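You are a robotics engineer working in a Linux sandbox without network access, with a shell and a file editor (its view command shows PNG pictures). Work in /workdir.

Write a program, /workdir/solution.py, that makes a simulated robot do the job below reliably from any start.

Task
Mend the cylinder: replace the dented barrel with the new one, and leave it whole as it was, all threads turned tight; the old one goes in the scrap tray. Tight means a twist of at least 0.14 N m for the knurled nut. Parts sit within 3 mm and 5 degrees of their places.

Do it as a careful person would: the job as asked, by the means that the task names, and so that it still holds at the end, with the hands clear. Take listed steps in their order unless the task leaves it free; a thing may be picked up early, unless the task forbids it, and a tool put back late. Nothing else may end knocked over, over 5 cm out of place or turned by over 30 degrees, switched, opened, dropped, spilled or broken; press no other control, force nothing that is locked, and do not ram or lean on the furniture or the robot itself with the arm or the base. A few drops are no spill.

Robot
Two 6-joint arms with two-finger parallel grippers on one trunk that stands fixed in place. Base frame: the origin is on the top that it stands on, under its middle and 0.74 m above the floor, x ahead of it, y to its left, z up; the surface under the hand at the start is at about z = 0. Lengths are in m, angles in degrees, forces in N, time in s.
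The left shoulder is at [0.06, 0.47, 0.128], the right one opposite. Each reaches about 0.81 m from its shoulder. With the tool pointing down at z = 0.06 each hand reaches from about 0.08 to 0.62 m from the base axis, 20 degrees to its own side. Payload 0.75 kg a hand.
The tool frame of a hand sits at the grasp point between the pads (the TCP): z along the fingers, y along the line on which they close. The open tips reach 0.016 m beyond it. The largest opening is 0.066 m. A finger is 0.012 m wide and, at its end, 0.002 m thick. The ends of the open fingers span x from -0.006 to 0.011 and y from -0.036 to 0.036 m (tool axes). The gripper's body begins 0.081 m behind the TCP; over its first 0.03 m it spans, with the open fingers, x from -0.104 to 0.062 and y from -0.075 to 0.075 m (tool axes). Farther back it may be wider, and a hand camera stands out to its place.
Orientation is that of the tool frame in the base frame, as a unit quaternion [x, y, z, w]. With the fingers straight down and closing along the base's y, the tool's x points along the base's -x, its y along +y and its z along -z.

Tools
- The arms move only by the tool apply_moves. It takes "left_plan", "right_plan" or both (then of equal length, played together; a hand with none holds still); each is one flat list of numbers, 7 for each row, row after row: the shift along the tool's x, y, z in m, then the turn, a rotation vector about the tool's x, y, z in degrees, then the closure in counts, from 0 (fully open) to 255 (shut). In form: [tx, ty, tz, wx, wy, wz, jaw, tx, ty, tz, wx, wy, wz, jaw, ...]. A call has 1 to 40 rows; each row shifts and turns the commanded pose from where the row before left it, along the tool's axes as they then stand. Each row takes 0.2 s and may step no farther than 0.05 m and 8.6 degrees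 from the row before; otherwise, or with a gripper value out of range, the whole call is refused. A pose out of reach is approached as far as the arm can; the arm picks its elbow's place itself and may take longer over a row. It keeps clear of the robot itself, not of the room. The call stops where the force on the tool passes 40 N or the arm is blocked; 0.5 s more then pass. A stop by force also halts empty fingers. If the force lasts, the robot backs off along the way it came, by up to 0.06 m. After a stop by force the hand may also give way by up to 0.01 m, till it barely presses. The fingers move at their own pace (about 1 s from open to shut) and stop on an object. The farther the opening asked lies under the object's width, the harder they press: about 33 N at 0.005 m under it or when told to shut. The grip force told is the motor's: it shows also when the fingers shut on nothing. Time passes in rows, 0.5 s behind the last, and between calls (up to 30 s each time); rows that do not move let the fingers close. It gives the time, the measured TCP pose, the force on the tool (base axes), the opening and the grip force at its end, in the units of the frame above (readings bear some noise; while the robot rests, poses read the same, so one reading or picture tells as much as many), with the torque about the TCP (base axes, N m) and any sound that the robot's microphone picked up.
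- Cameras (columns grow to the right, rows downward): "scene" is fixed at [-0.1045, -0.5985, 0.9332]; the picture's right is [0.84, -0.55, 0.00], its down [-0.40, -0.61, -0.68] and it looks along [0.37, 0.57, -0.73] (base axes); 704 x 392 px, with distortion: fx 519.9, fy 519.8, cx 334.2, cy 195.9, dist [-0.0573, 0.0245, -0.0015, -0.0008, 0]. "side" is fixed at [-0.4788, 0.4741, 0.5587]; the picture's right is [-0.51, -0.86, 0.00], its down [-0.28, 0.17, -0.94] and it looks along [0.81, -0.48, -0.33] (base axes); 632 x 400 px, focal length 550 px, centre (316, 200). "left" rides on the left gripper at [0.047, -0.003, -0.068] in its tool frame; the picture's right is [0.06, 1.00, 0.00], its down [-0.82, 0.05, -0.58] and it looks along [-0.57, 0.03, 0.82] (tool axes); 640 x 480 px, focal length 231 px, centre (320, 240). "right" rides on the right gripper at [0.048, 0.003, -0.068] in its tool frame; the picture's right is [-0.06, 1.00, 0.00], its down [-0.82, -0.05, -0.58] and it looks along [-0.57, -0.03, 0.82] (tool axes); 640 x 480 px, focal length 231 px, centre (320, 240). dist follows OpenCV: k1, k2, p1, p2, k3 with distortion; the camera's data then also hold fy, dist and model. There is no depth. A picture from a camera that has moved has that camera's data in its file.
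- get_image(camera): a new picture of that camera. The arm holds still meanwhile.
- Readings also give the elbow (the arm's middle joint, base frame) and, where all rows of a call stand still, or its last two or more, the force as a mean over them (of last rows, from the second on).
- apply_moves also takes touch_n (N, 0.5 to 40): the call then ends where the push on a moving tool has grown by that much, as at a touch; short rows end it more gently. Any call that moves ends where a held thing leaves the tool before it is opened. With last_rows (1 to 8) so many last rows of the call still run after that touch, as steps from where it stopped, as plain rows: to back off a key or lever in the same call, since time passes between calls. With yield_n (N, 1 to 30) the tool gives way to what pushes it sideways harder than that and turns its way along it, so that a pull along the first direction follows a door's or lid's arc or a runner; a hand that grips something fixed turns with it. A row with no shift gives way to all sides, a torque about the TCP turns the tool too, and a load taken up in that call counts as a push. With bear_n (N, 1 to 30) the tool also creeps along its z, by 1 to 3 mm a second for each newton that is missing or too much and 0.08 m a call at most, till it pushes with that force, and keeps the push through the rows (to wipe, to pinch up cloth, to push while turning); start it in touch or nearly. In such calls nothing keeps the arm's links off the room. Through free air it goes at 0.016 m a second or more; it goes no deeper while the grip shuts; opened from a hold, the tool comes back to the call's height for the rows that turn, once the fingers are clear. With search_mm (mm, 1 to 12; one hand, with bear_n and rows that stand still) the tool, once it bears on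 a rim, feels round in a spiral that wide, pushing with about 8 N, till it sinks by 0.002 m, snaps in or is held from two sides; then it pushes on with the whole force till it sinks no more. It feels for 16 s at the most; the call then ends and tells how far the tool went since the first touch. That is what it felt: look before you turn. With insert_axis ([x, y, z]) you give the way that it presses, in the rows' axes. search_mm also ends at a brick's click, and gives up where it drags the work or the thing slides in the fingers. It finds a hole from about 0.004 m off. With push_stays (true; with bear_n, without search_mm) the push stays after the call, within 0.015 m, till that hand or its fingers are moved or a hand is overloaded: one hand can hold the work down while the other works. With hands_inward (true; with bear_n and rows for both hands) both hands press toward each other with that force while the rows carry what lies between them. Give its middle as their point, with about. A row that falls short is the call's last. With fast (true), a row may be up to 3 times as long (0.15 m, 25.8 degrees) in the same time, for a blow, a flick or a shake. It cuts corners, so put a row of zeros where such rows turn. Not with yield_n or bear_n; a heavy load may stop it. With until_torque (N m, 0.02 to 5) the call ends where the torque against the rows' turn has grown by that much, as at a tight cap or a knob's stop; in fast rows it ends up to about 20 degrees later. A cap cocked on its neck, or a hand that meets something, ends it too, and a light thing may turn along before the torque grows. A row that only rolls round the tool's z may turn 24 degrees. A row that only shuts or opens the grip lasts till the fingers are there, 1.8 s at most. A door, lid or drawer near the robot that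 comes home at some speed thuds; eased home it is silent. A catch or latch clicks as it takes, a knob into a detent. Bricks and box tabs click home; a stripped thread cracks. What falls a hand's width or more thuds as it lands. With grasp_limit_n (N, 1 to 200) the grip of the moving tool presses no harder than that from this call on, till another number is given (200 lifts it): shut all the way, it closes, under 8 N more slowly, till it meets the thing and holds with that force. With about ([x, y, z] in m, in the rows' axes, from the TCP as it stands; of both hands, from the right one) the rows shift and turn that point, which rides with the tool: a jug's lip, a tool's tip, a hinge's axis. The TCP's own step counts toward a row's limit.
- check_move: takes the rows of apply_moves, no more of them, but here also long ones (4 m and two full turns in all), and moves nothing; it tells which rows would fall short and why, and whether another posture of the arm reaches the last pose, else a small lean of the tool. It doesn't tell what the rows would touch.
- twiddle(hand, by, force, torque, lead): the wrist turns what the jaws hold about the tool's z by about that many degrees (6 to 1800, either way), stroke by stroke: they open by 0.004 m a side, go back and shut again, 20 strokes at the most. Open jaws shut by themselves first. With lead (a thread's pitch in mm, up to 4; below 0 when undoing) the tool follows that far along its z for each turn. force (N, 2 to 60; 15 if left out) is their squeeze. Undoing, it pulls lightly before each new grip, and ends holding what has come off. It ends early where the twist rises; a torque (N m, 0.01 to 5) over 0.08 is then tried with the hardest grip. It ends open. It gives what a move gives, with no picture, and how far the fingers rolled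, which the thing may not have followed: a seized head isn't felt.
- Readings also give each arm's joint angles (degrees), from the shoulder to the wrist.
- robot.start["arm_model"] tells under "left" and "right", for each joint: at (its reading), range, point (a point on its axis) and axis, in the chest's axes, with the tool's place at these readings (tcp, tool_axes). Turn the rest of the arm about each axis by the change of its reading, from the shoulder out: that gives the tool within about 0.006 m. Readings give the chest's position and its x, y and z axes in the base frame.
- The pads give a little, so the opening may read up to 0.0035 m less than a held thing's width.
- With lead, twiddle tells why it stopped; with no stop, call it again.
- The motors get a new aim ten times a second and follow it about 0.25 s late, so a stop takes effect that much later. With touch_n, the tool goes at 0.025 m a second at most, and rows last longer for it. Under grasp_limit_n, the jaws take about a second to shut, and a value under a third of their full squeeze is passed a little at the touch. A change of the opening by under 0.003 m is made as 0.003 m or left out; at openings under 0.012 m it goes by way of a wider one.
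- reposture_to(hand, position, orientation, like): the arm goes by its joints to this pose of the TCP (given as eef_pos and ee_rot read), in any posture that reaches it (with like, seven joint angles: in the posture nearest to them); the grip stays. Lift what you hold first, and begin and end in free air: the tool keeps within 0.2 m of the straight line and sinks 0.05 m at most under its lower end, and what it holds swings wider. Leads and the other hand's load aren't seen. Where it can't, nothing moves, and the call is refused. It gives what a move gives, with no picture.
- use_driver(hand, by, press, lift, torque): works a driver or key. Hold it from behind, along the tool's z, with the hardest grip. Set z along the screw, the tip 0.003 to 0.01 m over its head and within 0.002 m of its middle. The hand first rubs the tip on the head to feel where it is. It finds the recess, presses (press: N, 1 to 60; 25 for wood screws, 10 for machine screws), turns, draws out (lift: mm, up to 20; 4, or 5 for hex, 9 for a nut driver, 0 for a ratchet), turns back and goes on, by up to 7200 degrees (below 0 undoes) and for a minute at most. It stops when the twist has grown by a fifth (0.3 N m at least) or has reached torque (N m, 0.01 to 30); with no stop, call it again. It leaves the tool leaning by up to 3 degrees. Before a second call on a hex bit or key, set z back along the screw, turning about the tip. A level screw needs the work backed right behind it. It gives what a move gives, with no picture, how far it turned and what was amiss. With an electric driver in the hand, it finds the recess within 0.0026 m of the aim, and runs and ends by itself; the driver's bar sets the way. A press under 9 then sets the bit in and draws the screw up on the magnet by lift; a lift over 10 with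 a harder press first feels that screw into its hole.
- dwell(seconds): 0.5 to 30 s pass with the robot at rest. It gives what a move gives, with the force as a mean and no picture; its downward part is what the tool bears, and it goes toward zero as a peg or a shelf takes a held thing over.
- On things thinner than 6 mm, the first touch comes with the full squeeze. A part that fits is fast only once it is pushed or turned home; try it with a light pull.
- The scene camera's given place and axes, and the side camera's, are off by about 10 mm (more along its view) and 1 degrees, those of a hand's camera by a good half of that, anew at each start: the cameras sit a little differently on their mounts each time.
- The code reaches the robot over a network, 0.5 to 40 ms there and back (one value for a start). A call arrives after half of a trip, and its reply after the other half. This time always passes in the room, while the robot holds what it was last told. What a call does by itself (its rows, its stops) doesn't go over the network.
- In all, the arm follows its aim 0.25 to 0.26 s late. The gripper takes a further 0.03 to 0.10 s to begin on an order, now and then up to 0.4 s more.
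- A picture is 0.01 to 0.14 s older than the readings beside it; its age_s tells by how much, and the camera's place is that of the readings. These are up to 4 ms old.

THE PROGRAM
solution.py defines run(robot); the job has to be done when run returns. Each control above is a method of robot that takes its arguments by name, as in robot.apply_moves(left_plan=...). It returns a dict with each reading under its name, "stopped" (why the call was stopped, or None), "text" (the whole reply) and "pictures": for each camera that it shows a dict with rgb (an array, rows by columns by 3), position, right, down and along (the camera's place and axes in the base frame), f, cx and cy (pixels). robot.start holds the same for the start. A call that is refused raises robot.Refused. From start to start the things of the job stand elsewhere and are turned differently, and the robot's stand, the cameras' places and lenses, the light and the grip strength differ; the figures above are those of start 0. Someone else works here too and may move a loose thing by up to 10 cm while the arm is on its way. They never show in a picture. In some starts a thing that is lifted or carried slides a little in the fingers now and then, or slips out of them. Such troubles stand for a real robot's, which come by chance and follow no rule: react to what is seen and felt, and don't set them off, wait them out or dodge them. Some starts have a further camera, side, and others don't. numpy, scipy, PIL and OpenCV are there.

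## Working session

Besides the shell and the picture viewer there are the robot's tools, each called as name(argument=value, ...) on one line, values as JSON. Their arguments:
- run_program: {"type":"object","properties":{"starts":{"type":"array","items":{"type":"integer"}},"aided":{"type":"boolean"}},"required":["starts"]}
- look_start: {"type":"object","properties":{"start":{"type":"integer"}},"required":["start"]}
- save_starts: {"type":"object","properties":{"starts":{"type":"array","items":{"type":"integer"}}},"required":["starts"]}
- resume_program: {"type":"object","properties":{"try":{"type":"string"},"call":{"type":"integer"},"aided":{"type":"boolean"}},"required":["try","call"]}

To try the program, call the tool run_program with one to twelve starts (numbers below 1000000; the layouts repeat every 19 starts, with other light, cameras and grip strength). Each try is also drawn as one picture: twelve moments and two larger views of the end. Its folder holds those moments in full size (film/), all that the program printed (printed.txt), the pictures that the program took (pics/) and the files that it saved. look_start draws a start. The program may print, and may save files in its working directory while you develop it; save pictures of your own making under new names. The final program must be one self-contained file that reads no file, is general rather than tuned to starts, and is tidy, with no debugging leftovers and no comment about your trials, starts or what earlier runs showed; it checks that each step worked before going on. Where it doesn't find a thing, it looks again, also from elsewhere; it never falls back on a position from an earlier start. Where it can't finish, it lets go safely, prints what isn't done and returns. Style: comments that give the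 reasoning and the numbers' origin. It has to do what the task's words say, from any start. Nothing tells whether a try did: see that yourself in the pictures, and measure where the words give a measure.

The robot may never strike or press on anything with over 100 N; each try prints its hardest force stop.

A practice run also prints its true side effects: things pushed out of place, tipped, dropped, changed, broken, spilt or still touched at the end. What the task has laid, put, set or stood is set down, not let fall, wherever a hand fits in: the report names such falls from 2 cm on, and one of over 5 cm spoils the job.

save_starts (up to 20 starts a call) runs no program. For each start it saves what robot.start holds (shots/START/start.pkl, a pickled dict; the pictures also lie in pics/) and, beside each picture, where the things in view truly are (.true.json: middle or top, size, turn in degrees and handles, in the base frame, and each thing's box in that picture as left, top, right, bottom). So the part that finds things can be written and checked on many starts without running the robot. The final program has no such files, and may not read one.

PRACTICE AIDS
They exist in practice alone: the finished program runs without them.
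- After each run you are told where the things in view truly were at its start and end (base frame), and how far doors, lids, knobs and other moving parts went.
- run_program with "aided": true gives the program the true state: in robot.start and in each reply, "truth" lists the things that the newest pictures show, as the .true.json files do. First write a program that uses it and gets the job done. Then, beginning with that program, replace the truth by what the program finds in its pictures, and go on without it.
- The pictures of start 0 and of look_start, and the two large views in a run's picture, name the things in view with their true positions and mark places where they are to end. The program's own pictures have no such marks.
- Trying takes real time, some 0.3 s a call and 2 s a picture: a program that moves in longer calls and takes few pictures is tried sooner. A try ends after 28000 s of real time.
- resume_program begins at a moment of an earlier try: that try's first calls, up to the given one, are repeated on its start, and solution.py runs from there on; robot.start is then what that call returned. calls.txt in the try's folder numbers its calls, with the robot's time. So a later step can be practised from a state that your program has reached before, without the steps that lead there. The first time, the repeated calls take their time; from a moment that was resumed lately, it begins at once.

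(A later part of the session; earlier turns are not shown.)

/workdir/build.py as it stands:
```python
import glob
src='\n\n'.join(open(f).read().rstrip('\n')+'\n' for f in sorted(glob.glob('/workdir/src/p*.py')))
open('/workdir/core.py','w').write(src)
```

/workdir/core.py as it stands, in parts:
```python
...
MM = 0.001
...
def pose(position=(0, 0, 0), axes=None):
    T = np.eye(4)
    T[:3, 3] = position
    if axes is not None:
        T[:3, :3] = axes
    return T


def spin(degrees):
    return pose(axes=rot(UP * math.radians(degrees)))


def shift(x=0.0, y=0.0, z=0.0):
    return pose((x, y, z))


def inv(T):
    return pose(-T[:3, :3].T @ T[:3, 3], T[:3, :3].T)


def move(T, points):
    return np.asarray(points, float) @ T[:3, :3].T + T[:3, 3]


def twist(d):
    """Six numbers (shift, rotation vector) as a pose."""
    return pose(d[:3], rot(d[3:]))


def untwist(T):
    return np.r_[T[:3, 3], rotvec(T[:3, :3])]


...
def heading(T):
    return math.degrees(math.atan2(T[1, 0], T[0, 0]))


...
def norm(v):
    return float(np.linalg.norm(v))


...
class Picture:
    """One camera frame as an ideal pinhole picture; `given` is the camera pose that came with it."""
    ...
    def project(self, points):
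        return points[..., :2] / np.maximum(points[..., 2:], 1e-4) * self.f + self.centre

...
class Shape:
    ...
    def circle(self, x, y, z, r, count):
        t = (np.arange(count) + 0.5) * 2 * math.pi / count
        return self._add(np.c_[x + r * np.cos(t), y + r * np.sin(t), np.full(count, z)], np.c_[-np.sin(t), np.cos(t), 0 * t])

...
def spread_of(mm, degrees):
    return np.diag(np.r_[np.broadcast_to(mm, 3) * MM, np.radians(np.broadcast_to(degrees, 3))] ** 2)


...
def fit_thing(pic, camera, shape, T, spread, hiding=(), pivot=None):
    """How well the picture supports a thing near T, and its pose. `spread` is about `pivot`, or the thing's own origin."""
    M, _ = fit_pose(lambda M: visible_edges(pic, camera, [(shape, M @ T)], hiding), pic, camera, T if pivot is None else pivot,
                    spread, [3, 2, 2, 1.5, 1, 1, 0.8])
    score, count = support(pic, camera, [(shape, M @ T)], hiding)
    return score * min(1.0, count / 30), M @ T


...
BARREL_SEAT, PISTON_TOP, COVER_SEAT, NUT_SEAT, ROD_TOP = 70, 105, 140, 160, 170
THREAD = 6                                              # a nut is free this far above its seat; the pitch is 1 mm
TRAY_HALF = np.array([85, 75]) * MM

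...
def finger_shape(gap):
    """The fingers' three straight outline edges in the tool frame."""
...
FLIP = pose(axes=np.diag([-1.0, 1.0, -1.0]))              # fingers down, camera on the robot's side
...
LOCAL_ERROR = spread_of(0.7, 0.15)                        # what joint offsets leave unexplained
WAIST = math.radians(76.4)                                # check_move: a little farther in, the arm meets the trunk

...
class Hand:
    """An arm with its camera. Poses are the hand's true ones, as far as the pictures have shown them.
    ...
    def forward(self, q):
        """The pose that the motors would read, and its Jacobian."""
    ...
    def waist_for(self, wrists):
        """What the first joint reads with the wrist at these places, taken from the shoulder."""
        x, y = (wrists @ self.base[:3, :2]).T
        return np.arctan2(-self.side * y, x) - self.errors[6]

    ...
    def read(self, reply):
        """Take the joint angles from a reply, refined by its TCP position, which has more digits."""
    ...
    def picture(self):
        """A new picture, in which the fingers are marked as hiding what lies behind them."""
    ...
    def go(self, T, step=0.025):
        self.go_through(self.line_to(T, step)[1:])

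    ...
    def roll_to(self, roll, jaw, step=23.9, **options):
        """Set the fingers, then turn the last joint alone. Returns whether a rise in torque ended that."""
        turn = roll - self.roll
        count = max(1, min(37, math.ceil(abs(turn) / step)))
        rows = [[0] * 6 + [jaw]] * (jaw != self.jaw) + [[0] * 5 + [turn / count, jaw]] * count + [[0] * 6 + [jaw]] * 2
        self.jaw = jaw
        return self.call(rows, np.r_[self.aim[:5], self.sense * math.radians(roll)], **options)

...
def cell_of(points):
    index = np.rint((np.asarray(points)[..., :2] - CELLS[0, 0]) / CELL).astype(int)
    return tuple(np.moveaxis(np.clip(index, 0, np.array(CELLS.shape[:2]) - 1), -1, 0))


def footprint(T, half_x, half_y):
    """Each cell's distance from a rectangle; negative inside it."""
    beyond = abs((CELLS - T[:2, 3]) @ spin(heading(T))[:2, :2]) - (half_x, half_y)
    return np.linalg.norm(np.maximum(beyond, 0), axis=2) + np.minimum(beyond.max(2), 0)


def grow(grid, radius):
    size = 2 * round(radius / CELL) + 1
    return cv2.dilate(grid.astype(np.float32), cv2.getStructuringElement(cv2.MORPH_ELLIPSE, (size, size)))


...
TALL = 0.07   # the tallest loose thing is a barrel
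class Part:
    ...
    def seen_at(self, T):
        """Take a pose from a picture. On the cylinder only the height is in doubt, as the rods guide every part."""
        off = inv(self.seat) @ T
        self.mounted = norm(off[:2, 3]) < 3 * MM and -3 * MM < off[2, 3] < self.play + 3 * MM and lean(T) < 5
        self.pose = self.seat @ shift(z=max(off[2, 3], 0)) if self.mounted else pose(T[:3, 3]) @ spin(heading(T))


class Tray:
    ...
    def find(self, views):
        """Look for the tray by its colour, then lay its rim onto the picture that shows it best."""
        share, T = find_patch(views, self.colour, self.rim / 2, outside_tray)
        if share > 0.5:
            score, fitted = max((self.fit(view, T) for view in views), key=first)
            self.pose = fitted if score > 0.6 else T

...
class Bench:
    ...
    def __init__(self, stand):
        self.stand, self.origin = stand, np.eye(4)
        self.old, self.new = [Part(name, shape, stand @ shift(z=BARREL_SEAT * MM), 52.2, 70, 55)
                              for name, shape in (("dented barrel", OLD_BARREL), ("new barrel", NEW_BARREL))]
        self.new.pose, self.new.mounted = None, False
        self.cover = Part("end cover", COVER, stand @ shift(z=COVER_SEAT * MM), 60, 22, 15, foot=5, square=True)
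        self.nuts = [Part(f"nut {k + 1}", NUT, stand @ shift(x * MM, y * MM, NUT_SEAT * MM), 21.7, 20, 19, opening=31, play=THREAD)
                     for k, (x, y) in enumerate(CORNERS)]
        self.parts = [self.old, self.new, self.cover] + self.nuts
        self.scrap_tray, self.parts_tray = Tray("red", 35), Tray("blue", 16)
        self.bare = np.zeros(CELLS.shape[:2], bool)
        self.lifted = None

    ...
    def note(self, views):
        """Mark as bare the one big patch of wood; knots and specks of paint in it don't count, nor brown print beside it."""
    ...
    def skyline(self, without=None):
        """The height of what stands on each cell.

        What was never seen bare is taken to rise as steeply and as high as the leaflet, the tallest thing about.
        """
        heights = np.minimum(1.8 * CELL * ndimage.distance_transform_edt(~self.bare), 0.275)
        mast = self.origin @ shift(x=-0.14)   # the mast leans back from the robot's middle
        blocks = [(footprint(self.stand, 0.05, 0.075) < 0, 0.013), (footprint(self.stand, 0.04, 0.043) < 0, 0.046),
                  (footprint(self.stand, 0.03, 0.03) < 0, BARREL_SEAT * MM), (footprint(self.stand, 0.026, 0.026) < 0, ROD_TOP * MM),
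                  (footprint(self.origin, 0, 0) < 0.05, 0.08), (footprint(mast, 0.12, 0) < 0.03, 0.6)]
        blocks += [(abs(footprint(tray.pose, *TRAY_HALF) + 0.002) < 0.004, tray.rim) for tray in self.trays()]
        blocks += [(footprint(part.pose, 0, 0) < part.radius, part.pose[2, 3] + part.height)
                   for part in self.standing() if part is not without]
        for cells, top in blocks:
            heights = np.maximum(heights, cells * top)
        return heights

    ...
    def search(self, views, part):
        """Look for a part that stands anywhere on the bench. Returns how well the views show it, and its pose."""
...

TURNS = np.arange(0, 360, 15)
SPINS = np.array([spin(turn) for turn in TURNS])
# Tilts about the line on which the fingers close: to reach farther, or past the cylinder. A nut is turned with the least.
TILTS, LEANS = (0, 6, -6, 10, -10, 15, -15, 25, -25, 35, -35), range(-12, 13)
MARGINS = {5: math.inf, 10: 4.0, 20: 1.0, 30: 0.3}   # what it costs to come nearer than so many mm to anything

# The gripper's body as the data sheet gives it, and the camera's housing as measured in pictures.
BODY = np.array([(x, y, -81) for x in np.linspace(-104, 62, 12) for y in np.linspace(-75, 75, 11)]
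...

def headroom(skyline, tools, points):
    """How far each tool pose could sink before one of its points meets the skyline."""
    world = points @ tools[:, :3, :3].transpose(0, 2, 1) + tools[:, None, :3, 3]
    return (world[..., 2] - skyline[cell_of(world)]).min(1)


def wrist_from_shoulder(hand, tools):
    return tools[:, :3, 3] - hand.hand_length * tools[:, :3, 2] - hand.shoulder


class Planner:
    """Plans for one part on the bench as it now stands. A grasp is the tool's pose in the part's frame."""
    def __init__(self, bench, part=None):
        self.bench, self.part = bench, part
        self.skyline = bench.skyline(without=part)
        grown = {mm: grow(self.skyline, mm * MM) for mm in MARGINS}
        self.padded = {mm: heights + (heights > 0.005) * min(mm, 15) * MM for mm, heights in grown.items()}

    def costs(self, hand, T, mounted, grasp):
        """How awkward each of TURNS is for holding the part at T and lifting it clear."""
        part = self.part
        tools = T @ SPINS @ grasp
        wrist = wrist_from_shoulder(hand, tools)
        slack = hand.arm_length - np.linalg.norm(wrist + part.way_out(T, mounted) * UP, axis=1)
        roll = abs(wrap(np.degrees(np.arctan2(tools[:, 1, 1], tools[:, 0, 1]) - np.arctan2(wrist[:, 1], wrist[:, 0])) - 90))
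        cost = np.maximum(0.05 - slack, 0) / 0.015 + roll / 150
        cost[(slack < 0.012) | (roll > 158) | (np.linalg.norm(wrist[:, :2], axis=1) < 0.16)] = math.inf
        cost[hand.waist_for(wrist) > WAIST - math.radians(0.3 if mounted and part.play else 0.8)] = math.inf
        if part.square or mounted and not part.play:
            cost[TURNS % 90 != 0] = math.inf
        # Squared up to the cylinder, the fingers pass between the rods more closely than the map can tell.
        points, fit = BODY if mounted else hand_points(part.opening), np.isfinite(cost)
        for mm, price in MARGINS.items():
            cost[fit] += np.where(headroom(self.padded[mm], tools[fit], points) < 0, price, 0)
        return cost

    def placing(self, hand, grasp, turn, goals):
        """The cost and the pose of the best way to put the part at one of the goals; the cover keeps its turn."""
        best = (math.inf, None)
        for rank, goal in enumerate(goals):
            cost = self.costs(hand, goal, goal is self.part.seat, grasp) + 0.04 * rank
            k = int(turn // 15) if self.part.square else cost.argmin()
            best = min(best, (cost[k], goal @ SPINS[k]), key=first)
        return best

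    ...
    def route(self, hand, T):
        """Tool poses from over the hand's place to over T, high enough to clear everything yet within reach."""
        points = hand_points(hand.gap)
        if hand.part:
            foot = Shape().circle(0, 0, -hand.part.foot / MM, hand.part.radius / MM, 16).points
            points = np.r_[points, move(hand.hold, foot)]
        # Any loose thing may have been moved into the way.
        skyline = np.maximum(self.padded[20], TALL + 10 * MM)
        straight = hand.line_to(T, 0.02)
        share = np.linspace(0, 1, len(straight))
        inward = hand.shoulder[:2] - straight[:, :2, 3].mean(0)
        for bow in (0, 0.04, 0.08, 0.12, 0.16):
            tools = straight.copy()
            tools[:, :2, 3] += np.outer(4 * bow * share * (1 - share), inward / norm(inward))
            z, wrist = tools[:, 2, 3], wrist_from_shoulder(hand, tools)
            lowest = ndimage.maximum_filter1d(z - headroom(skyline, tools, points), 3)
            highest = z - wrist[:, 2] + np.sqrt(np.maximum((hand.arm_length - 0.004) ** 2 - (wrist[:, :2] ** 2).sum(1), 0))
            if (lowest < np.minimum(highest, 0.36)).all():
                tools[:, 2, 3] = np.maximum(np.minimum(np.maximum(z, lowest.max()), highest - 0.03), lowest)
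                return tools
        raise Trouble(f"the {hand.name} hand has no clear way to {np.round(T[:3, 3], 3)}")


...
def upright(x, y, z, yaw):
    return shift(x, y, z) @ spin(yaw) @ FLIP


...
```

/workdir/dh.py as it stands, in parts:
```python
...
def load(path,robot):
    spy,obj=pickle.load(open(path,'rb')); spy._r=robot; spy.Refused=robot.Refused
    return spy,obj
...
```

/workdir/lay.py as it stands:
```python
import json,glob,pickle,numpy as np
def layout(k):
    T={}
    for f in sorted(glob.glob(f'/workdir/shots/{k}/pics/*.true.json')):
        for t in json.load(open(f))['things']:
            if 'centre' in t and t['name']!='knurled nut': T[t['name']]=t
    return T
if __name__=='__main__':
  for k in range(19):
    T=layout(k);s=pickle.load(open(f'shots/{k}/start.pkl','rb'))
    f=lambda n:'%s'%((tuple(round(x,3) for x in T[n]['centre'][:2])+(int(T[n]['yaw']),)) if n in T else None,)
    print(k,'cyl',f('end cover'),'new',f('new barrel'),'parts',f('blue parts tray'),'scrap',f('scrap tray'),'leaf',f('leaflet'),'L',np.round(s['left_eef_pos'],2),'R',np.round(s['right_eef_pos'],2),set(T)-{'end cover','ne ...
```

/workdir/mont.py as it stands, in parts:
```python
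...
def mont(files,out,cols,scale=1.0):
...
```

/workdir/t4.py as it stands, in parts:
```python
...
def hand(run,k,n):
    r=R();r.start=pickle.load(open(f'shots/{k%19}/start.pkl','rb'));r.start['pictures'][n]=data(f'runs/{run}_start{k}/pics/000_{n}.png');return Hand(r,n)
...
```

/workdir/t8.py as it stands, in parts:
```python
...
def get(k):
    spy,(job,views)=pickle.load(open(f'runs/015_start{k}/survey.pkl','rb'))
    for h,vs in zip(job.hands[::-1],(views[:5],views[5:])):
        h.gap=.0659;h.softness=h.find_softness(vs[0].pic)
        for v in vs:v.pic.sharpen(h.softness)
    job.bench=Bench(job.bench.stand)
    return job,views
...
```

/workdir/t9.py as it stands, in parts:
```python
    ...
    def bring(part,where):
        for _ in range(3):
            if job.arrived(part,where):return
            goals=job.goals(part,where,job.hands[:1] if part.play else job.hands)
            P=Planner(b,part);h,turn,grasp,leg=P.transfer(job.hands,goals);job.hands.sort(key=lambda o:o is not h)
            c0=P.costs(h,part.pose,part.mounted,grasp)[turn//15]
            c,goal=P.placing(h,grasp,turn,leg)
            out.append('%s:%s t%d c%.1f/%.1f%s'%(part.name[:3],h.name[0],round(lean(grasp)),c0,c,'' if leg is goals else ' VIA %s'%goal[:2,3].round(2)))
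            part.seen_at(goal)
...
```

```bash
cd /workdir && python3 lay.py | cut -c1-150
```

```text
0 cyl (0.235, 0.075, -90) new (0.325, 0.144, -49) parts (0.255, 0.395, -90) scrap (0.319, -0.163, -79) leaf (0.512, 0.198, -83) L [0.28 0.22 0.33] R [
1 cyl (0.235, 0.125, -90) new (0.35, 0.018, 38) parts (0.255, 0.445, -90) scrap None leaf (0.578, 0.113, -74) L [0.28 0.21 0.33] R [ 0.3  -0.47  0.33]
2 cyl (0.235, 0.025, -90) new (0.234, 0.165, 92) parts (0.255, 0.345, -90) scrap (0.236, -0.212, -100) leaf (0.577, 0.093, -74) L [0.27 0.1  0.33] R [
3 cyl (0.235, 0.125, -90) new (0.149, 0.111, -29) parts (0.255, 0.445, -90) scrap (0.237, -0.172, -123) leaf (0.524, 0.049, -82) L [0.28 0.22 0.35] R 
4 cyl (0.185, -0.025, -90) new (0.29, 0.124, -133) parts (0.205, 0.295, -90) scrap (0.089, -0.203, -96) leaf (0.484, -0.139, -88) L [0.28 0.08 0.33] R
5 cyl (0.235, 0.125, -90) new (0.374, 0.068, 3) parts (0.255, 0.445, -90) scrap None leaf (0.587, 0.13, -91) L [0.27 0.23 0.33] R [ 0.3  -0.47  0.33] 
6 cyl (0.235, 0.125, -90) new (0.045, 0.178, -60) parts (0.255, 0.445, -90) scrap None leaf (0.503, 0.181, -107) L [0.3  0.29 0.33] R [ 0.3  -0.47  0.
7 cyl (0.235, 0.025, -90) new (0.133, 0.096, 112) parts (0.255, 0.345, -90) scrap (0.25, -0.25, -77) leaf (0.595, 0.106, -99) L [0.27 0.12 0.33] R [ 0
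8 cyl (0.185, -0.025, -90) new (0.176, 0.126, 127) parts (0.205, 0.295, -90) scrap (0.23, -0.218, -111) leaf (0.479, -0.15, -88) L [0.3  0.47 0.33] R 
9 cyl (0.235, 0.125, -90) new (0.322, 0.047, -112) parts (0.255, 0.445, -90) scrap None leaf (0.504, 0.21, -88) L [0.28 0.22 0.33] R [ 0.3  -0.47  0.3
10 cyl (0.235, 0.025, -90) new (0.327, 0.123, -169) parts (0.255, 0.345, -90) scrap (0.154, -0.158, -109) leaf (0.589, 0.136, -91) L [0.27 0.11 0.33] 
11 cyl (0.235, 0.025, -90) new (0.33, 0.116, -7) parts (0.255, 0.345, -90) scrap (0.275, -0.236, -59) leaf (0.556, 0.068, -89) L [0.26 0.13 0.33] R [ 
12 cyl (0.235, 0.125, -90) new (0.333, 0.11, -66) parts (0.255, 0.445, -90) scrap (0.225, -0.17, -97) leaf (0.552, 0.024, -80) L [0.29 0.3  0.33] R [ 
13 cyl (0.235, 0.075, -90) new (0.089, 0.168, 77) parts (0.255, 0.395, -90) scrap None leaf (0.516, 0.134, -89) L [0.31 0.28 0.33] R [ 0.3  -0.47  0.3
14 cyl (0.235, 0.125, -90) new (0.097, 0.154, -128) parts (0.255, 0.445, -90) scrap None leaf (0.505, 0.07, -88) L [0.26 0.33 0.36] R [ 0.3  -0.47  0.
15 cyl (0.165, 0.075, 90) new (0.299, -0.003, -100) parts (0.145, -0.245, 90) scrap (0.265, 0.226, 126) leaf None L [0.3  0.3  0.33] R [ 0.3  -0.47  0
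16 cyl (0.235, 0.125, -90) new (0.277, 0.306, -84) parts (0.255, 0.445, -90) scrap None leaf None L [0.27 0.32 0.33] R [ 0.3  -0.47  0.33] 
17 cyl (0.185, -0.025, -90) new (0.222, 0.113, 136) parts (0.205, 0.295, -90) scrap (0.185, -0.199, -102) leaf (0.464, 0.043, -108) L [0.3  0.47 0.33]
18 cyl (0.235, 0.125, -90) new (0.154, 0.081, 99) parts (0.255, 0.445, -90) scrap None leaf (0.485, 0.219, -78) L [0.31 0.28 0.33] R [ 0.3  -0.47  0.3
```

```bash
cd /workdir && cat > solution.py <<'EOF'
import sys; sys.path.insert(0,'/workdir')
from dh import *
def run(robot):
    f=open('probe.txt','w')
    R,L=Hand(robot,'right'),Hand(robot,'left')
    L.picture();R.picture()
    for w in (76.2,76.4,76.5,76.6,76.7,76.8):
        T0=R.forward(R.q)[0];a=math.radians(w)
        T=pose((0.06+0.46*math.cos(a),-(0.47-0.46*math.sin(a)),0.25))@spin(w)@FLIP
        d=untwist(inv(T0)@T)
        print(w,robot.check_move(right_plan=[float(x) for x in [*d[:3],*np.degrees(d[3:]),0]])['text'][:100],file=f,flush=True)
    def to(h,T):
        try: h.read(robot.reposture_to(hand=h.name,position=T[:3,3].tolist(),orientation=Rotation.from_matrix(T[:3,:3]).as_quat().tolist()))
        except robot.Refused as e: print('refused',str(e)[:150],file=f,flush=True);return False
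        h.aim=h.q.copy();return True
    def axes(z,x):
        z=np.array(z,float)/norm(z);x=np.array(x,float);x-=z*(x@z);x/=norm(x);return np.c_[x,np.cross(z,x),z]
    out=[]
    # observer: camera looks along -y
    to(L,pose((0.3,0.16,0.46),axes((0,-0.82,-0.57),(0,0.57,-0.82))))
    def shot(tag):
        pic=L.picture();out.append((tag,pic.rgb,pic.f,pic.centre,L.camera,R.tool))
    if to(R,pose((0.3,0.06,0.42),axes((0,1,0),(0,0,-1)))):
        shot('front')
        R.roll_to(R.roll+90,0);shot('front90')
    if to(R,pose((0.3,-0.03,0.36),axes((0,0,-1),(0,-1,0)))):
        shot('down0')
        for k in (90,-90,-165,45):
            R.roll_to(k,0);shot('down%d'%k)
    pickle.dump(out,open('out.pkl','wb'))
EOF
```

```text
(no output)
```

run_program(starts=[8], aided=true)

```text
start 8: the program ran to its end; ended at 6 s after 14 calls; force stops 0; side effects: none; picture: runs/019_start8/film.png
truly, at the start (base frame, m): new barrel middle [0.176, 0.126, 0.035], turned 127.0 degrees; end cover middle [0.185, -0.025, 0.149], turned -90.0 degrees; knurled nut middle [0.162, -0.002, 0.17], turned -90.0 degrees; knurled nut middle [0.208, -0.002, 0.17], turned -90.0 degrees; knurled nut middle [0.162, -0.048, 0.17], turned -90.0 degrees; knurled nut middle [0.208, -0.048, 0.17], turned -90.0 degrees; dented barrel middle [0.185, -0.025, 0.105], turned -90.0 degrees; scrap tray top [0.23, -0.218, 0.004], turned -111.0 degrees; leaflet middle [0.479, -0.15, 0.133], turned -88.0 degrees; scrap tray middle [0.23, -0.218, 0.018], turned -111.0 degrees; blue parts tray middle [0.205, 0.295, 0.008], turned -90.0 degrees
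truly, at the end (base frame, m): new barrel middle [0.176, 0.126, 0.035], turned 127.0 degrees; end cover middle [0.185, -0.025, 0.149], turned -90.0 degrees; knurled nut middle [0.162, -0.002, 0.17], turned -90.0 degrees; knurled nut middle [0.208, -0.002, 0.17], turned -90.0 degrees; knurled nut middle [0.162, -0.048, 0.17], turned -90.0 degrees; knurled nut middle [0.208, -0.048, 0.17], turned -90.0 degrees; dented barrel middle [0.185, -0.025, 0.105], turned -90.0 degrees; scrap tray top [0.23, -0.218, 0.004], turned -111.0 degrees; leaflet middle [0.479, -0.15, 0.133], turned -88.0 degrees
```

```bash
cd /workdir && cat runs/019_start8/probe.txt; cat mont.py; python3 - <<'EOF'
from dh import *
from mont import mont
o=pickle.load(open('runs/019_start8/out.pkl','rb'))
ims=[np.clip(255*(x[1][:330,90:550]/255.)**0.5,0,255).astype(np.uint8)[...,::-1] for x in o]
print([x[0] for x in o])
mont(ims[:6],'v/a.png',3,1.0)
EOF
```

```text
76.2 every row is in reach
76.4 every row is in reach
76.5 every row is in reach
76.6 every row is in reach
76.7 every row is in reach
76.8 every row is in reach
refused it found no way there; nothing moved
import sys,cv2,numpy as np
def mont(files,out,cols,scale=1.0):
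    ims=[]
    for f in files:
        im=cv2.imread(f) if isinstance(f,str) else f
        im=cv2.resize(im,None,fx=scale,fy=scale,interpolation=cv2.INTER_AREA if scale<1 else cv2.INTER_CUBIC)
        if isinstance(f,str): cv2.putText(im,f[-32:],(3,12),0,0.4,(0,255,255),1)
        ims.append(im)
    h=max(i.shape[0] for i in ims);w=max(i.shape[1] for i in ims)
    rows=(len(ims)+cols-1)//cols
    M=np.zeros((rows*h,cols*w,3),np.uint8)
    for k,i in enumerate(ims):
        M[k//cols*h:k//cols*h+i.shape[0],k%cols*w:k%cols*w+i.shape[1]]=i
    cv2.imwrite(out,M)
if __name__=='__main__':
    mont(sys.argv[4:],sys.argv[1],int(sys.argv[2]),float(sys.argv[3]))
['front', 'front90']
```

View /workdir/v/a.png

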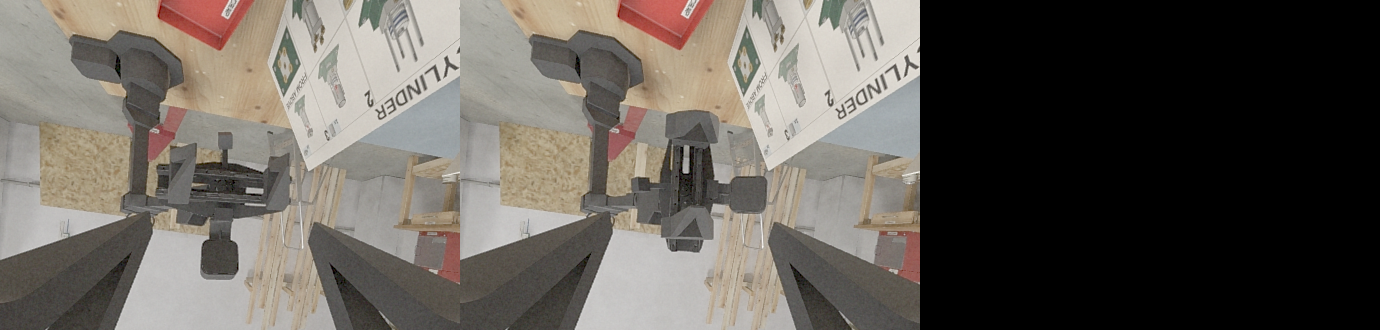

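```bash
cd /workdir && python3 - <<'EOF'
s=open('solution.py').read()
i=s.index("    for w in (76.2");j=s.index("    def to(")
s=s[:i]+s[j:]
i=s.index("    if to(R,pose((0.3,0.06")
s=s[:i]+'''    R.go(upright(0.28,-0.08,0.34,0))
    for k in (0,90,-90,160):
        R.go(upright(0.28,-0.08,0.34,k));shot('down%d'%k)
    pickle.dump(out,open('out.pkl','wb'))
'''
s=s.replace("pose((0.3,0.16,0.46)","pose((0.28,0.06,0.42)")
open('solution.py','w').write(s)
EOF
cat > t11.py <<'EOF'
from dh import *
from mont import mont
import sys
def draw(o,plane,level,pts=None,Z=4):
    tag,rgb,f,c,cam,tool=o
    pic=Picture(dict(f=f,cx=c[0],cy=c[1],rgb=rgb,right=[1,0,0],down=[0,1,0],along=[0,0,1],position=[0,0,0]))
    # refine the tool pose on its fingers
    fs=finger_shape(0.066)
    best=(0,tool)
    rng=np.random.default_rng(0)
    for k in range(150):
        T=tool@twist(rng.normal(size=6)*np.r_[[.008]*3,[.05]*3])
        s,T=fit_thing(pic,cam,fs,T,spread_of(10,4))
        if s>best[0]:best=(s,T)
    T=best[1];print(tag,best[0],untwist(inv(tool)@T))
    im=cv2.resize(np.clip(255*(rgb/160.)**0.7,0,255).astype(np.uint8)[...,::-1],None,fx=Z,fy=Z,interpolation=cv2.INTER_CUBIC)
    P=lambda p:(pic.project(move(inv(cam)@T,np.array(p,float)*MM))+.5)*Z
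    for p in P(fs.points/MM): cv2.circle(im,tuple(p.astype(int)),1,(0,255,0),-1)
    for a in range(-120,121,20):
      for b in range(-140,121,20):
        p={'z':(a,b,level),'x':(level,a,b),'y':(a,level,b)}[plane]
        if plane!='z' and b>20: continue
        u=tuple(P(p).astype(int));cv2.circle(im,u,2,(0,0,255),-1)
        if a%40==0 and b%40==0: cv2.putText(im,'%d,%d'%(a,b),u,0,.38,(0,255,255),1)
    if pts is not None:
        for p in P(pts/MM): cv2.circle(im,tuple(p.astype(int)),2,(255,128,0),-1)
    x,y=P((0,0,-70)).astype(int)
    return im[max(y-380,0):y+380,max(x-400,0):x+400]
if __name__=='__main__':
    o=pickle.load(open('runs/019_start8/out.pkl','rb'))
    mont([draw(x,'z',-85) for x in o],'v/a.png',2)
EOF
python3 t11.py
```

```text
front 0.8308893996315025 [ 0.0111 -0.006   0.0055  0.1092 -0.1526  0.0581]
front90 0.8109037225752519 [-0.0056 -0.0117 -0.0002 -0.0614 -0.0955 -0.0023]
```

run_program(starts=[8], aided=true)

```text
start 8: the program ran to its end; ended at 22 s after 12 calls; force stops 0; side effects: none; picture: runs/020_start8/film.png
truly, at the start (base frame, m): new barrel middle [0.176, 0.126, 0.035], turned 127.0 degrees; end cover middle [0.185, -0.025, 0.149], turned -90.0 degrees; knurled nut middle [0.162, -0.002, 0.17], turned -90.0 degrees; knurled nut middle [0.208, -0.002, 0.17], turned -90.0 degrees; knurled nut middle [0.162, -0.048, 0.17], turned -90.0 degrees; knurled nut middle [0.208, -0.048, 0.17], turned -90.0 degrees; dented barrel middle [0.185, -0.025, 0.105], turned -90.0 degrees; scrap tray top [0.23, -0.218, 0.004], turned -111.0 degrees; leaflet middle [0.479, -0.15, 0.133], turned -88.0 degrees; scrap tray middle [0.23, -0.218, 0.018], turned -111.0 degrees; blue parts tray middle [0.205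, 0.295, 0.008], turned -90.0 degrees
truly, at the end (base frame, m): new barrel middle [0.176, 0.126, 0.035], turned 127.0 degrees; end cover middle [0.185, -0.025, 0.149], turned -90.0 degrees; knurled nut middle [0.162, -0.002, 0.17], turned -90.0 degrees; knurled nut middle [0.208, -0.002, 0.17], turned -90.0 degrees; knurled nut middle [0.162, -0.048, 0.17], turned -90.0 degrees; knurled nut middle [0.208, -0.048, 0.17], turned -90.0 degrees; dented barrel middle [0.185, -0.025, 0.105], turned -90.0 degrees; scrap tray top [0.23, -0.218, 0.004], turned -111.0 degrees; leaflet middle [0.479, -0.15, 0.133], turned -88.0 degrees; scrap tray middle [0.23, -0.218, 0.018], turned -111.0 degrees
```

View /workdir/v/a.png

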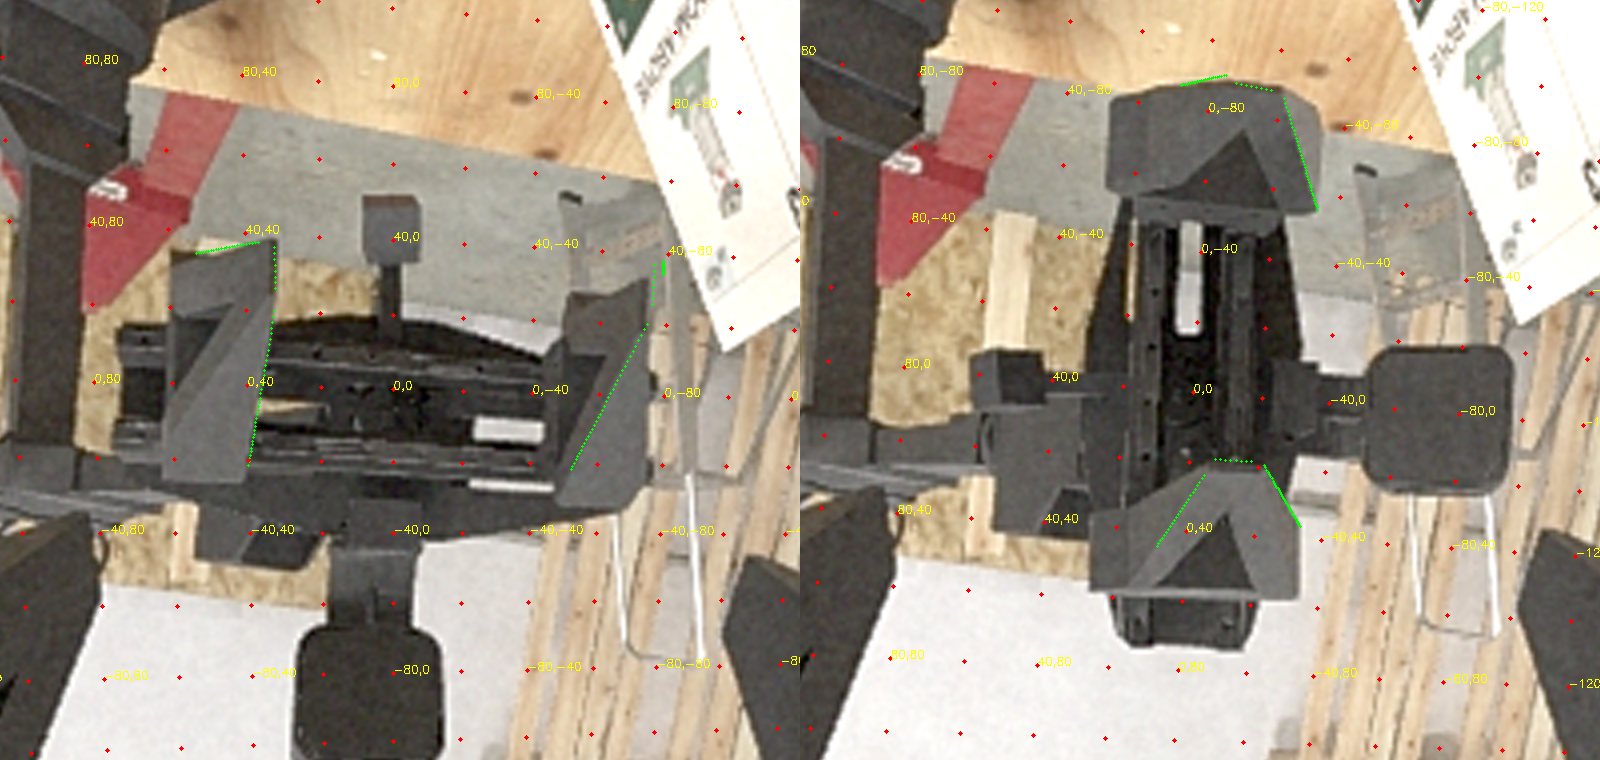

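```bash
cd /workdir && cat runs/020_start8/probe.txt; python3 - <<'EOF'
from t11 import *
o=pickle.load(open('runs/020_start8/out.pkl','rb'))
import t11
def d2(x,plane,Z=3):
    tag,rgb,f,c,cam,T=x
    pic=Picture(dict(f=f,cx=c[0],cy=c[1],rgb=rgb,right=[1,0,0],down=[0,1,0],along=[0,0,1],position=[0,0,0]))
    fs=finger_shape(0.066);best=(0,T);rng=np.random.default_rng(0)
    for k in range(100):
        s,U=fit_thing(pic,cam,fs,T@twist(rng.normal(size=6)*np.r_[[.008]*3,[.03]*3]),spread_of(10,2))
        if s>best[0]:best=(s,U)
    print(tag,best[0],untwist(inv(T)@best[1]));T=best[1]
    im=cv2.resize(np.clip(255*(rgb/160.)**0.7,0,255).astype(np.uint8)[...,::-1],None,fx=Z,fy=Z,interpolation=cv2.INTER_CUBIC)
    P=lambda p:(pic.project(move(inv(cam)@T,np.array(p,float)*MM))+.5)*Z
    for p in P(fs.points/MM): cv2.circle(im,tuple(p.astype(int)),1,(0,255,0),-1)
    for a in range(-120,121,20):
      for b in range(-200,21,20):
        u=tuple(P({'x':(0,a,b),'y':(a,0,b)}[plane]).astype(int));cv2.circle(im,u,2,(0,0,255),-1)
        if a%40==0 and b%40==0: cv2.putText(im,'%d,%d'%(a,b),u,0,.36,(0,255,255),1)
    x,y=P((0,0,-85)).astype(int)
    return im[max(y-340,0):y+340,max(x-350,0):x+350]
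mont([d2(o[0],'y'),d2(o[1],'x')],'v/a.png',2)
EOF
```

```text
down0 0.8185144008051097 [ 0.0067 -0.0058  0.0114 -0.1009 -0.0726 -0.0325]
down90 0.7663838954359303 [-0.0276 -0.0005 -0.0003 -0.1076  0.1041  0.0348]
```

View /workdir/v/a.png

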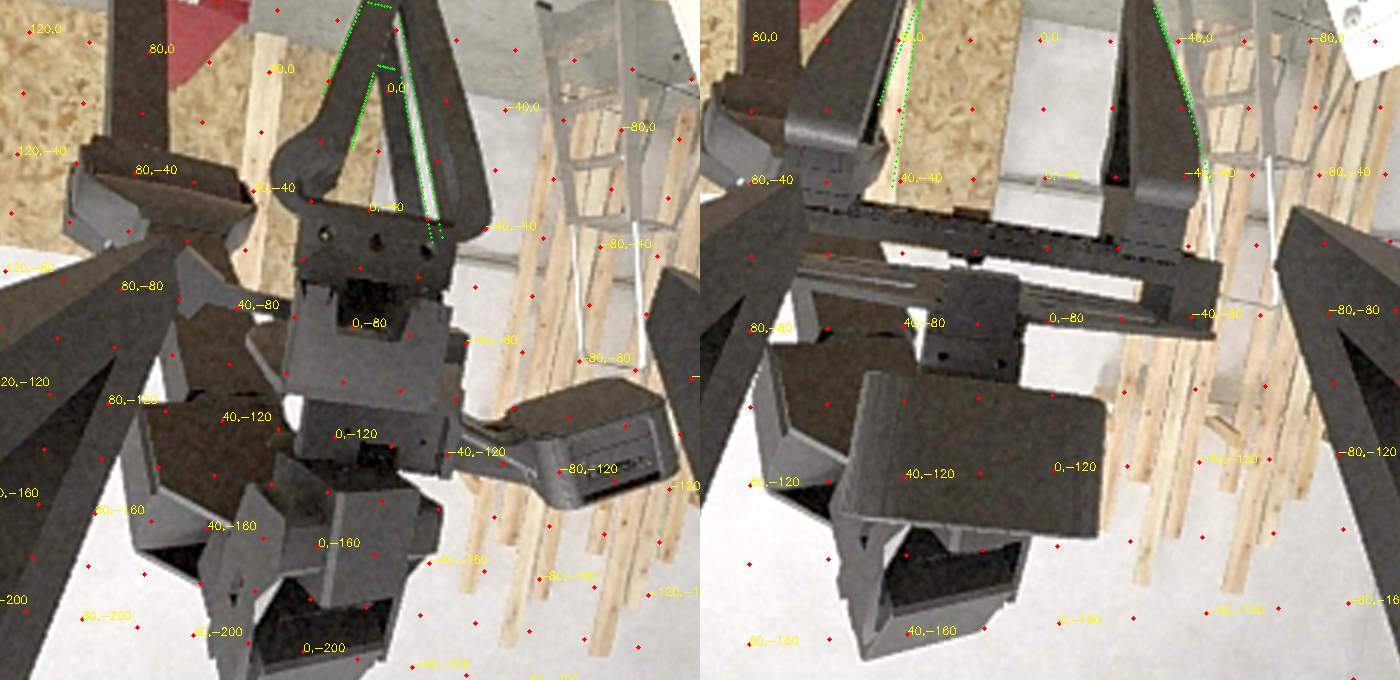

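```bash
cd /workdir && cat > ed.py <<'EOF'
def sub(path,old,new,count=1):
    s=open(path).read()
    assert s.count(old)>=1,(path,old)
    assert count!=1 or s.count(old)==1,(path,old,s.count(old))
    open(path,'w').write(s.replace(old,new))
def between(path,a,b,new):
    s=open(path).read()
    i=s.index(a);j=s.index(b,i) if b else len(s)
    open(path,'w').write(s[:i]+new+s[j:])
P0,P1,P2,P3,P4,P5,P6,P7=sorted(__import__('glob').glob('/workdir/src/p*.py'))[:8]
EOF
python3 - <<'EOF'
from ed import *
between(P6,"# The gripper's body as the data","def headroom(",'''
def lattice(xs, ys, zs):
    return np.array([(x, y, z) for x in xs for y in ys for z in zs]) * MM


# The gripper from the front is a cross (data sheet and pictures of it): the rail and the bar behind it, the camera on
# one side and a spare housing on the other. The wrist follows.
BODY = np.r_[lattice((-22, -7, 7, 22), range(-75, 76, 15), [-72]), lattice((-35, 35), range(-39, 40, 13), [-85]),
             lattice((38, 52, 66), (-15, 0, 15), [-54]), lattice(range(-104, -47, 14), (-22, -7, 7, 22), (-81, -125)),
             lattice((-35, 35), (-30, 0, 30), range(-230, -100, 25))]
FINGER = np.r_[lattice((-2, 8), (0, 2), [16]), lattice((-8, 12), (0, 9), [0]), lattice((-14, 15), (2, 16), [-17]),
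               lattice((-21, 0, 22), (4, 20), [-30]), lattice((-27, -9, 9, 27), (6, 24), [-43])]


def hand_points(gap):
    finger = FINGER + [0, gap / 2, 0]
    return np.r_[finger, finger * [1, -1, 1], BODY]


''')
sub(P6,"25, -25, 35, -35)","25, -25, 35, -35, 45, -45)")
sub(P6,"""        cost[hand.waist_for""","""        cost[move(tools[0], BODY)[:, 2].min() < np.full(len(tools), 0.015)] = math.inf
        cost[hand.waist_for""")
sub(P6,"""        cost[move(tools[0], BODY)[:, 2].min() < np.full(len(tools), 0.015)] = math.inf
""","""        if move(tools[0], BODY)[:, 2].min() < 0.015:
            cost[:] = math.inf
""")
sub(P3,"math.radians(76.4)                                # check_move: a little farther in, the arm meets the trunk","math.radians(76.5)                                # check_move: at 77 degrees the arm meets the trunk")
EOF
python3 build.py; time python3 t9.py
```

```text
Traceback (most recent call last):
  File "/workdir/t9.py", line 20, in <module>
    for part in [b.new,b.cover]+b.nuts:bring(part,SEAT)
                                       ~~~~~^^^^^^^^^^^
  File "/workdir/t9.py", line 13, in bring
    P=Planner(b,part);h,turn,grasp,leg=P.transfer(job.hands,goals);job.hands.sort(key=lambda o:o is not h)
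                                       ~~~~~~~~~~^^^^^^^^^^^^^^^^^
  File "/workdir/core.py", line 1187, in transfer
    raise Trouble(f"no hand can move the {part.name} from where it is")
core.Trouble: no hand can move the new barrel from where it is

real	0m7.428s
user	0m7.249s
sys	0m0.323s
```

```bash
cd /workdir && cat > t12.py <<'EOF'
from t8 import *
from mont import mont
job,views=get(3);b=job.bench;hands=sorted(job.hands,key=lambda h:norm(h.shoulder-b.stand[:3,3]))
for h in hands:h.limits[0,1]=WAIST
b.origin=twist(np.mean([untwist(h.base) for h in hands],0))
b.scrap_tray.find(views);b.parts_tray.find(views);b.note(views);sc,T=b.search(views,b.new);b.new.seen_at(T)
print(sc,T[:3,3],b.stand[:3,3],heading(b.stand))
for p in b.nuts+[b.cover,b.old]:p.pose=None
P=Planner(b,b.new)
S=P.skyline;cv2.imwrite('v/a.png',cv2.resize(cv2.applyColorMap(np.clip(np.sqrt(S/.3)*255,0,255).astype(np.uint8),cv2.COLORMAP_JET)[::-1,::-1][20:190,20:280].copy(),None,fx=3,fy=3,interpolation=0))
for h in hands:
  for tilt in TILTS:
    grasp=shift(z=.055)@FLIP@pose(axes=rot([0,math.radians(tilt),0]))
    c=P.costs(h,b.new.pose,False,grasp)
    tools=b.new.pose@SPINS@grasp
    ok=h.waist_for(wrist_from_shoulder(h,tools))<WAIST-math.radians(.8)
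    hr=headroom(P.padded[5],tools,hand_points(.066))
    print(h.name,tilt,''.join('w' if not o else 'c' if r<0 else 'r' if not np.isfinite(x) else '%d'%min(x,9) for o,r,x in zip(ok,hr,c)))
EOF
python3 t12.py
```

```text
0.9546191077672428 [0.1687 0.1198 0.    ] [0.2553 0.1292 0.    ] -3.164443008753157
left 0 wwwwwwwwwwwwwwwwwwwwwwww
left 6 ccccccwwwwwwwwwwwwwwcccc
left -6 wwwwwwwwccccccccccwwwwww
left 10 cccccccwwwwwwwwwwwwwcccc
left -10 wwwwwwwwcccccccccccwwwww
left 15 cccccccwwwwwwwwwwwwwcccc
left -15 wwwwwwwwcccccccccccwwwww
left 25 cccccccwwwwwwwwwwwwccccc
left -25 wwwwwwwccccccccccccwwwww
left 35 cccccccwwwwwwwwwwwwccccc
left -35 wwwwwwwccccccccccccwwwww
left 45 cccccccwwwwwwwwwwwwccccc
left -45 wwwwwwwccccccccccccwwwww
right 0 wwwwwwwwwwwwwwwwwwwwwwww
right 6 wwwwwwwwwwwwwwwwwwwwwwww
right -6 wwwwwwwwwwwwwwwwwwwwwwww
right 10 wwwwwwwwwwwwwwwwwwwwwwww
right -10 wwwwwwwwwwwwwwwwwwwwwwww
right 15 wwwwwwwwwwwwwwwwwwwwwwww
right -15 wwwwwwwwwwwwwwwwwwwwwwww
right 25 cwwwwwwwwwwwwwwwwwwwwccc
right -25 wwwwwwwwwccccwwwwwwwwwww
right 35 cccwwwwwwwwwwwwwwwwwcccc
right -35 wwwwwwwwcccccccwwwwwwwww
right 45 cccwwwwwwwwwwwwwwwwccccc
right -45 wwwwwwwccccccccwwwwwwwww
```

View /workdir/v/a.png

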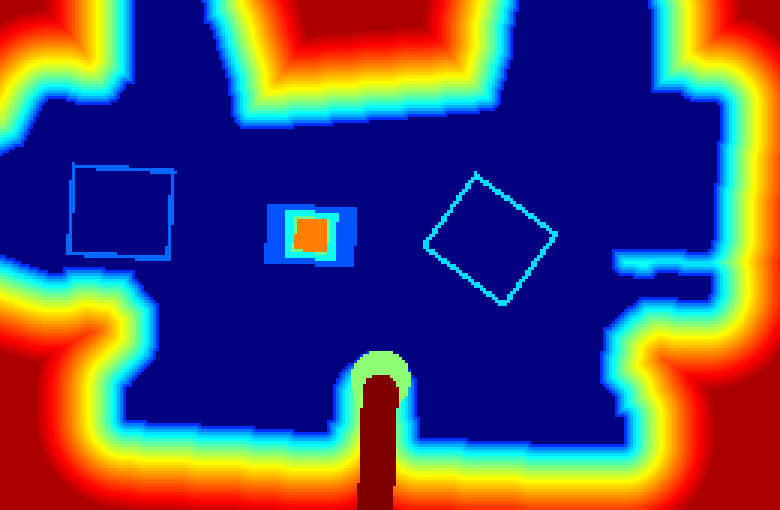

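```bash
cd /workdir && python3 - <<'EOF'
from ed import *
sub(P6,"TURNS = np.arange(0, 360, 15)","TURNS = np.arange(0, 360, 5)")
sub(P6,"k = int(turn // 15) if","k = turn // 5 if")
sub(P6,"MARGINS = {5: math.inf, 10: 4.0, 20: 1.0, 30: 0.3}","MARGINS = {0: math.inf, 5: 4.0, 10: 3.0, 20: 1.0, 30: 0.3}")
sub(P6,"""        grown = {mm: grow(self.skyline, mm * MM) for mm in MARGINS}
        self.padded = {mm: heights + (heights > 0.005) * min(mm, 15) * MM for mm, heights in grown.items()}
""","""        # The map is too coarse for grasps close beside the rods, so their distance is reckoned apart.
        no_rods = np.where(self.skyline == ROD_TOP * MM, BARREL_SEAT * MM, self.skyline)
        self.padded = {mm: padded(no_rods, mm) for mm in MARGINS}
""")
sub(P6,'''def headroom(skyline, tools, points):
    """How far each tool pose could sink before one of its points meets the skyline."""
    world = points @ tools[:, :3, :3].transpose(0, 2, 1) + tools[:, None, :3, 3]
    return (world[..., 2] - skyline[cell_of(world)]).min(1)
''','''def carried(tools, points):
    return points @ tools[:, :3, :3].transpose(0, 2, 1) + tools[:, None, :3, 3]


def padded(skyline, mm):
    heights = grow(skyline, mm * MM)
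    return heights + (heights > 0.005) * min(mm, 15) * MM


def headroom(skyline, points):
    """How far each set of points could sink before one of them meets the skyline."""
    return (points[..., 2] - skyline[cell_of(points)]).min(1)
''')
between(P6,"        points, fit = BODY if mounted","    def placing(",'''        fit = np.isfinite(cost)
        points = carried(tools[fit], BODY if mounted else hand_points(part.opening))
        for mm, price in MARGINS.items():
            cost[fit] += np.where(headroom(self.padded[mm], points) < 0, price, 0)
        beyond = np.maximum(abs(move(inv(self.bench.stand), points)) - RODS, 0)
        gap = np.linalg.norm(beyond, axis=2).min(1)
        cost[fit] += np.where(gap < 3 * MM, math.inf, np.maximum(0.04 / np.maximum(gap, MM) - 1.3, 0))
        return cost

''')
sub(P6,"np.maximum(self.padded[20], TALL + 10 * MM)","np.maximum(padded(self.skyline, 20), TALL + 10 * MM)")
sub(P6,"headroom(skyline, tools, points), 3)","headroom(skyline, carried(tools, points)), 3)")
sub(P6,"(4, 20), [-30]), lattice((-27, -9, 9, 27), (6, 24), [-43])]","(4, 19), [-30]), lattice((-27, -9, 9, 27), (6, 21), [-43])]")
sub(P2,"TRAY_HALF =","RODS = np.array([26, 26, ROD_TOP]) * MM                 # how far the four reach from the middle of the cylinder's foot\nTRAY_HALF =")
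sub(P5,"(footprint(self.stand, 0.026, 0.026) < 0, ROD_TOP * MM)","(footprint(self.stand, *RODS[:2]) < 0, RODS[2])")
sub(P6,"self.skyline == ROD_TOP * MM","self.skyline == RODS[2]")
sub(P5,"52.2, 70, 55)","52.2, 70, 60, opening=63)")
EOF
sed -i 's/\[turn\/\/15\]/[turn\/\/5]/; s/out.append(.%s:%s t%d c/out.append('"'"'%s:%s t%d c/' t9.py; python3 build.py; time python3 t9.py
```

```text
3 0.95 nut:l t0 c0.0/0.3 | nut:l t0 c0.0/0.3 | nut:l t0 c0.0/0.1 | nut:l t0 c0.0/0.2 | end:l t0 c0.2/1.1 | den:l t45 c0.5/0.0 | new:l t45 c10.4/0.5 | end:l t0 c0.6/0.4 | nut:l t0 c0.3/0.0 | nut:l t0 c0.3/0.0 | nut:l t0 c0.0/0.0 | nut:l t0 c0.0/0.0 4
4 0.93 nut:r t1 c0.4/0.5 | nut:r t0 c0.3/0.4 | nut:r t5 c0.4/0.4 | nut:r t0 c0.0/0.6 | end:r t0 c0.1/0.6 | den:r t15 c0.4/0.3 | new:l t15 c0.0/0.4 | end:r t0 c0.9/0.1 | nut:r t6 c0.0/0.1 | nut:r t0 c0.0/0.3 | nut:r t6 c0.3/0.3 | nut:r t0 c0.3/0.0 4
6 0.89 nut:l t0 c0.0/0.3 | nut:l t0 c0.0/0.3 | nut:l t0 c0.0/0.1 | nut:l t0 c0.0/0.2 | end:l t0 c0.2/0.5 | den:l t35 c0.6/0.9 | new:l t25 c0.6/0.5 | end:l t0 c0.3/0.4 | nut:l t0 c0.3/0.0 | nut:l t0 c0.3/0.0 | nut:l t0 c0.2/0.0 | nut:l t0 c0.2/0.0 3
7 0.87 nut:l t0 c0.9/0.4 | nut:l t0 c0.0/0.4 | nut:l t0 c0.0/0.5 | nut:l t0 c1.8/0.5 | end:l t0 c0.2/0.1 | den:r t25 c0.5/0.0 | new:l t15 c0.5/0.5 | end:l t0 c0.1/0.5 | nut:l t6 c0.5/0.0 | nut:l t0 c0.4/0.0 | nut:l t0 c0.5/0.0 | nut:l t10 c0.5/0.0 2
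12 0.9 nut:l t0 c0.0/0.3 | nut:l t0 c0.0/0.3 | nut:l t0 c0.0/0.1 | nut:l t0 c0.0/0.4 | end:l t0 c0.2/0.3 | den:l t45 c0.5/0.0 | new:l t15 c0.2/0.7 | end:l t0 c0.3/0.4 | nut:l t0 c0.3/0.0 | nut:l t0 c0.3/0.0 | nut:l t0 c0.2/0.0 | nut:l t0 c0.0/0.0 3
15 0.81 nut:l t4 c0.5/0.4 | nut:l t0 c0.0/1.5 | nut:l t2 c0.2/1.0 | nut:l t11 c0.0/1.0 | end:l t0 c0.1/1.3 | den:l t0 c1.0/0.0 | new:l t6 c0.1/0.8 | end:l t0 c0.5/0.5 | nut:l t6 c1.3/0.3 | nut:l t0 c0.8/0.0 | nut:l t6 c0.3/0.1 | nut:l t15 c0.3/0.0 2
18 0.94 nut:l t0 c0.0/0.3 | nut:l t0 c0.0/0.3 | nut:l t0 c0.0/0.1 | nut:l t0 c0.0/0.3 | end:l t0 c0.2/0.5 | den:l t25 c0.5/0.9 | new:l t6 c6.7/0.9 | end:l t0 c0.3/0.4 | nut:l t0 c0.3/0.0 | nut:l t0 c0.3/0.0 | nut:l t0 c0.0/0.0 | nut:l t0 c0.0/0.0 5
real	0m59.544s
user	0m59.193s
sys	0m0.472s
```

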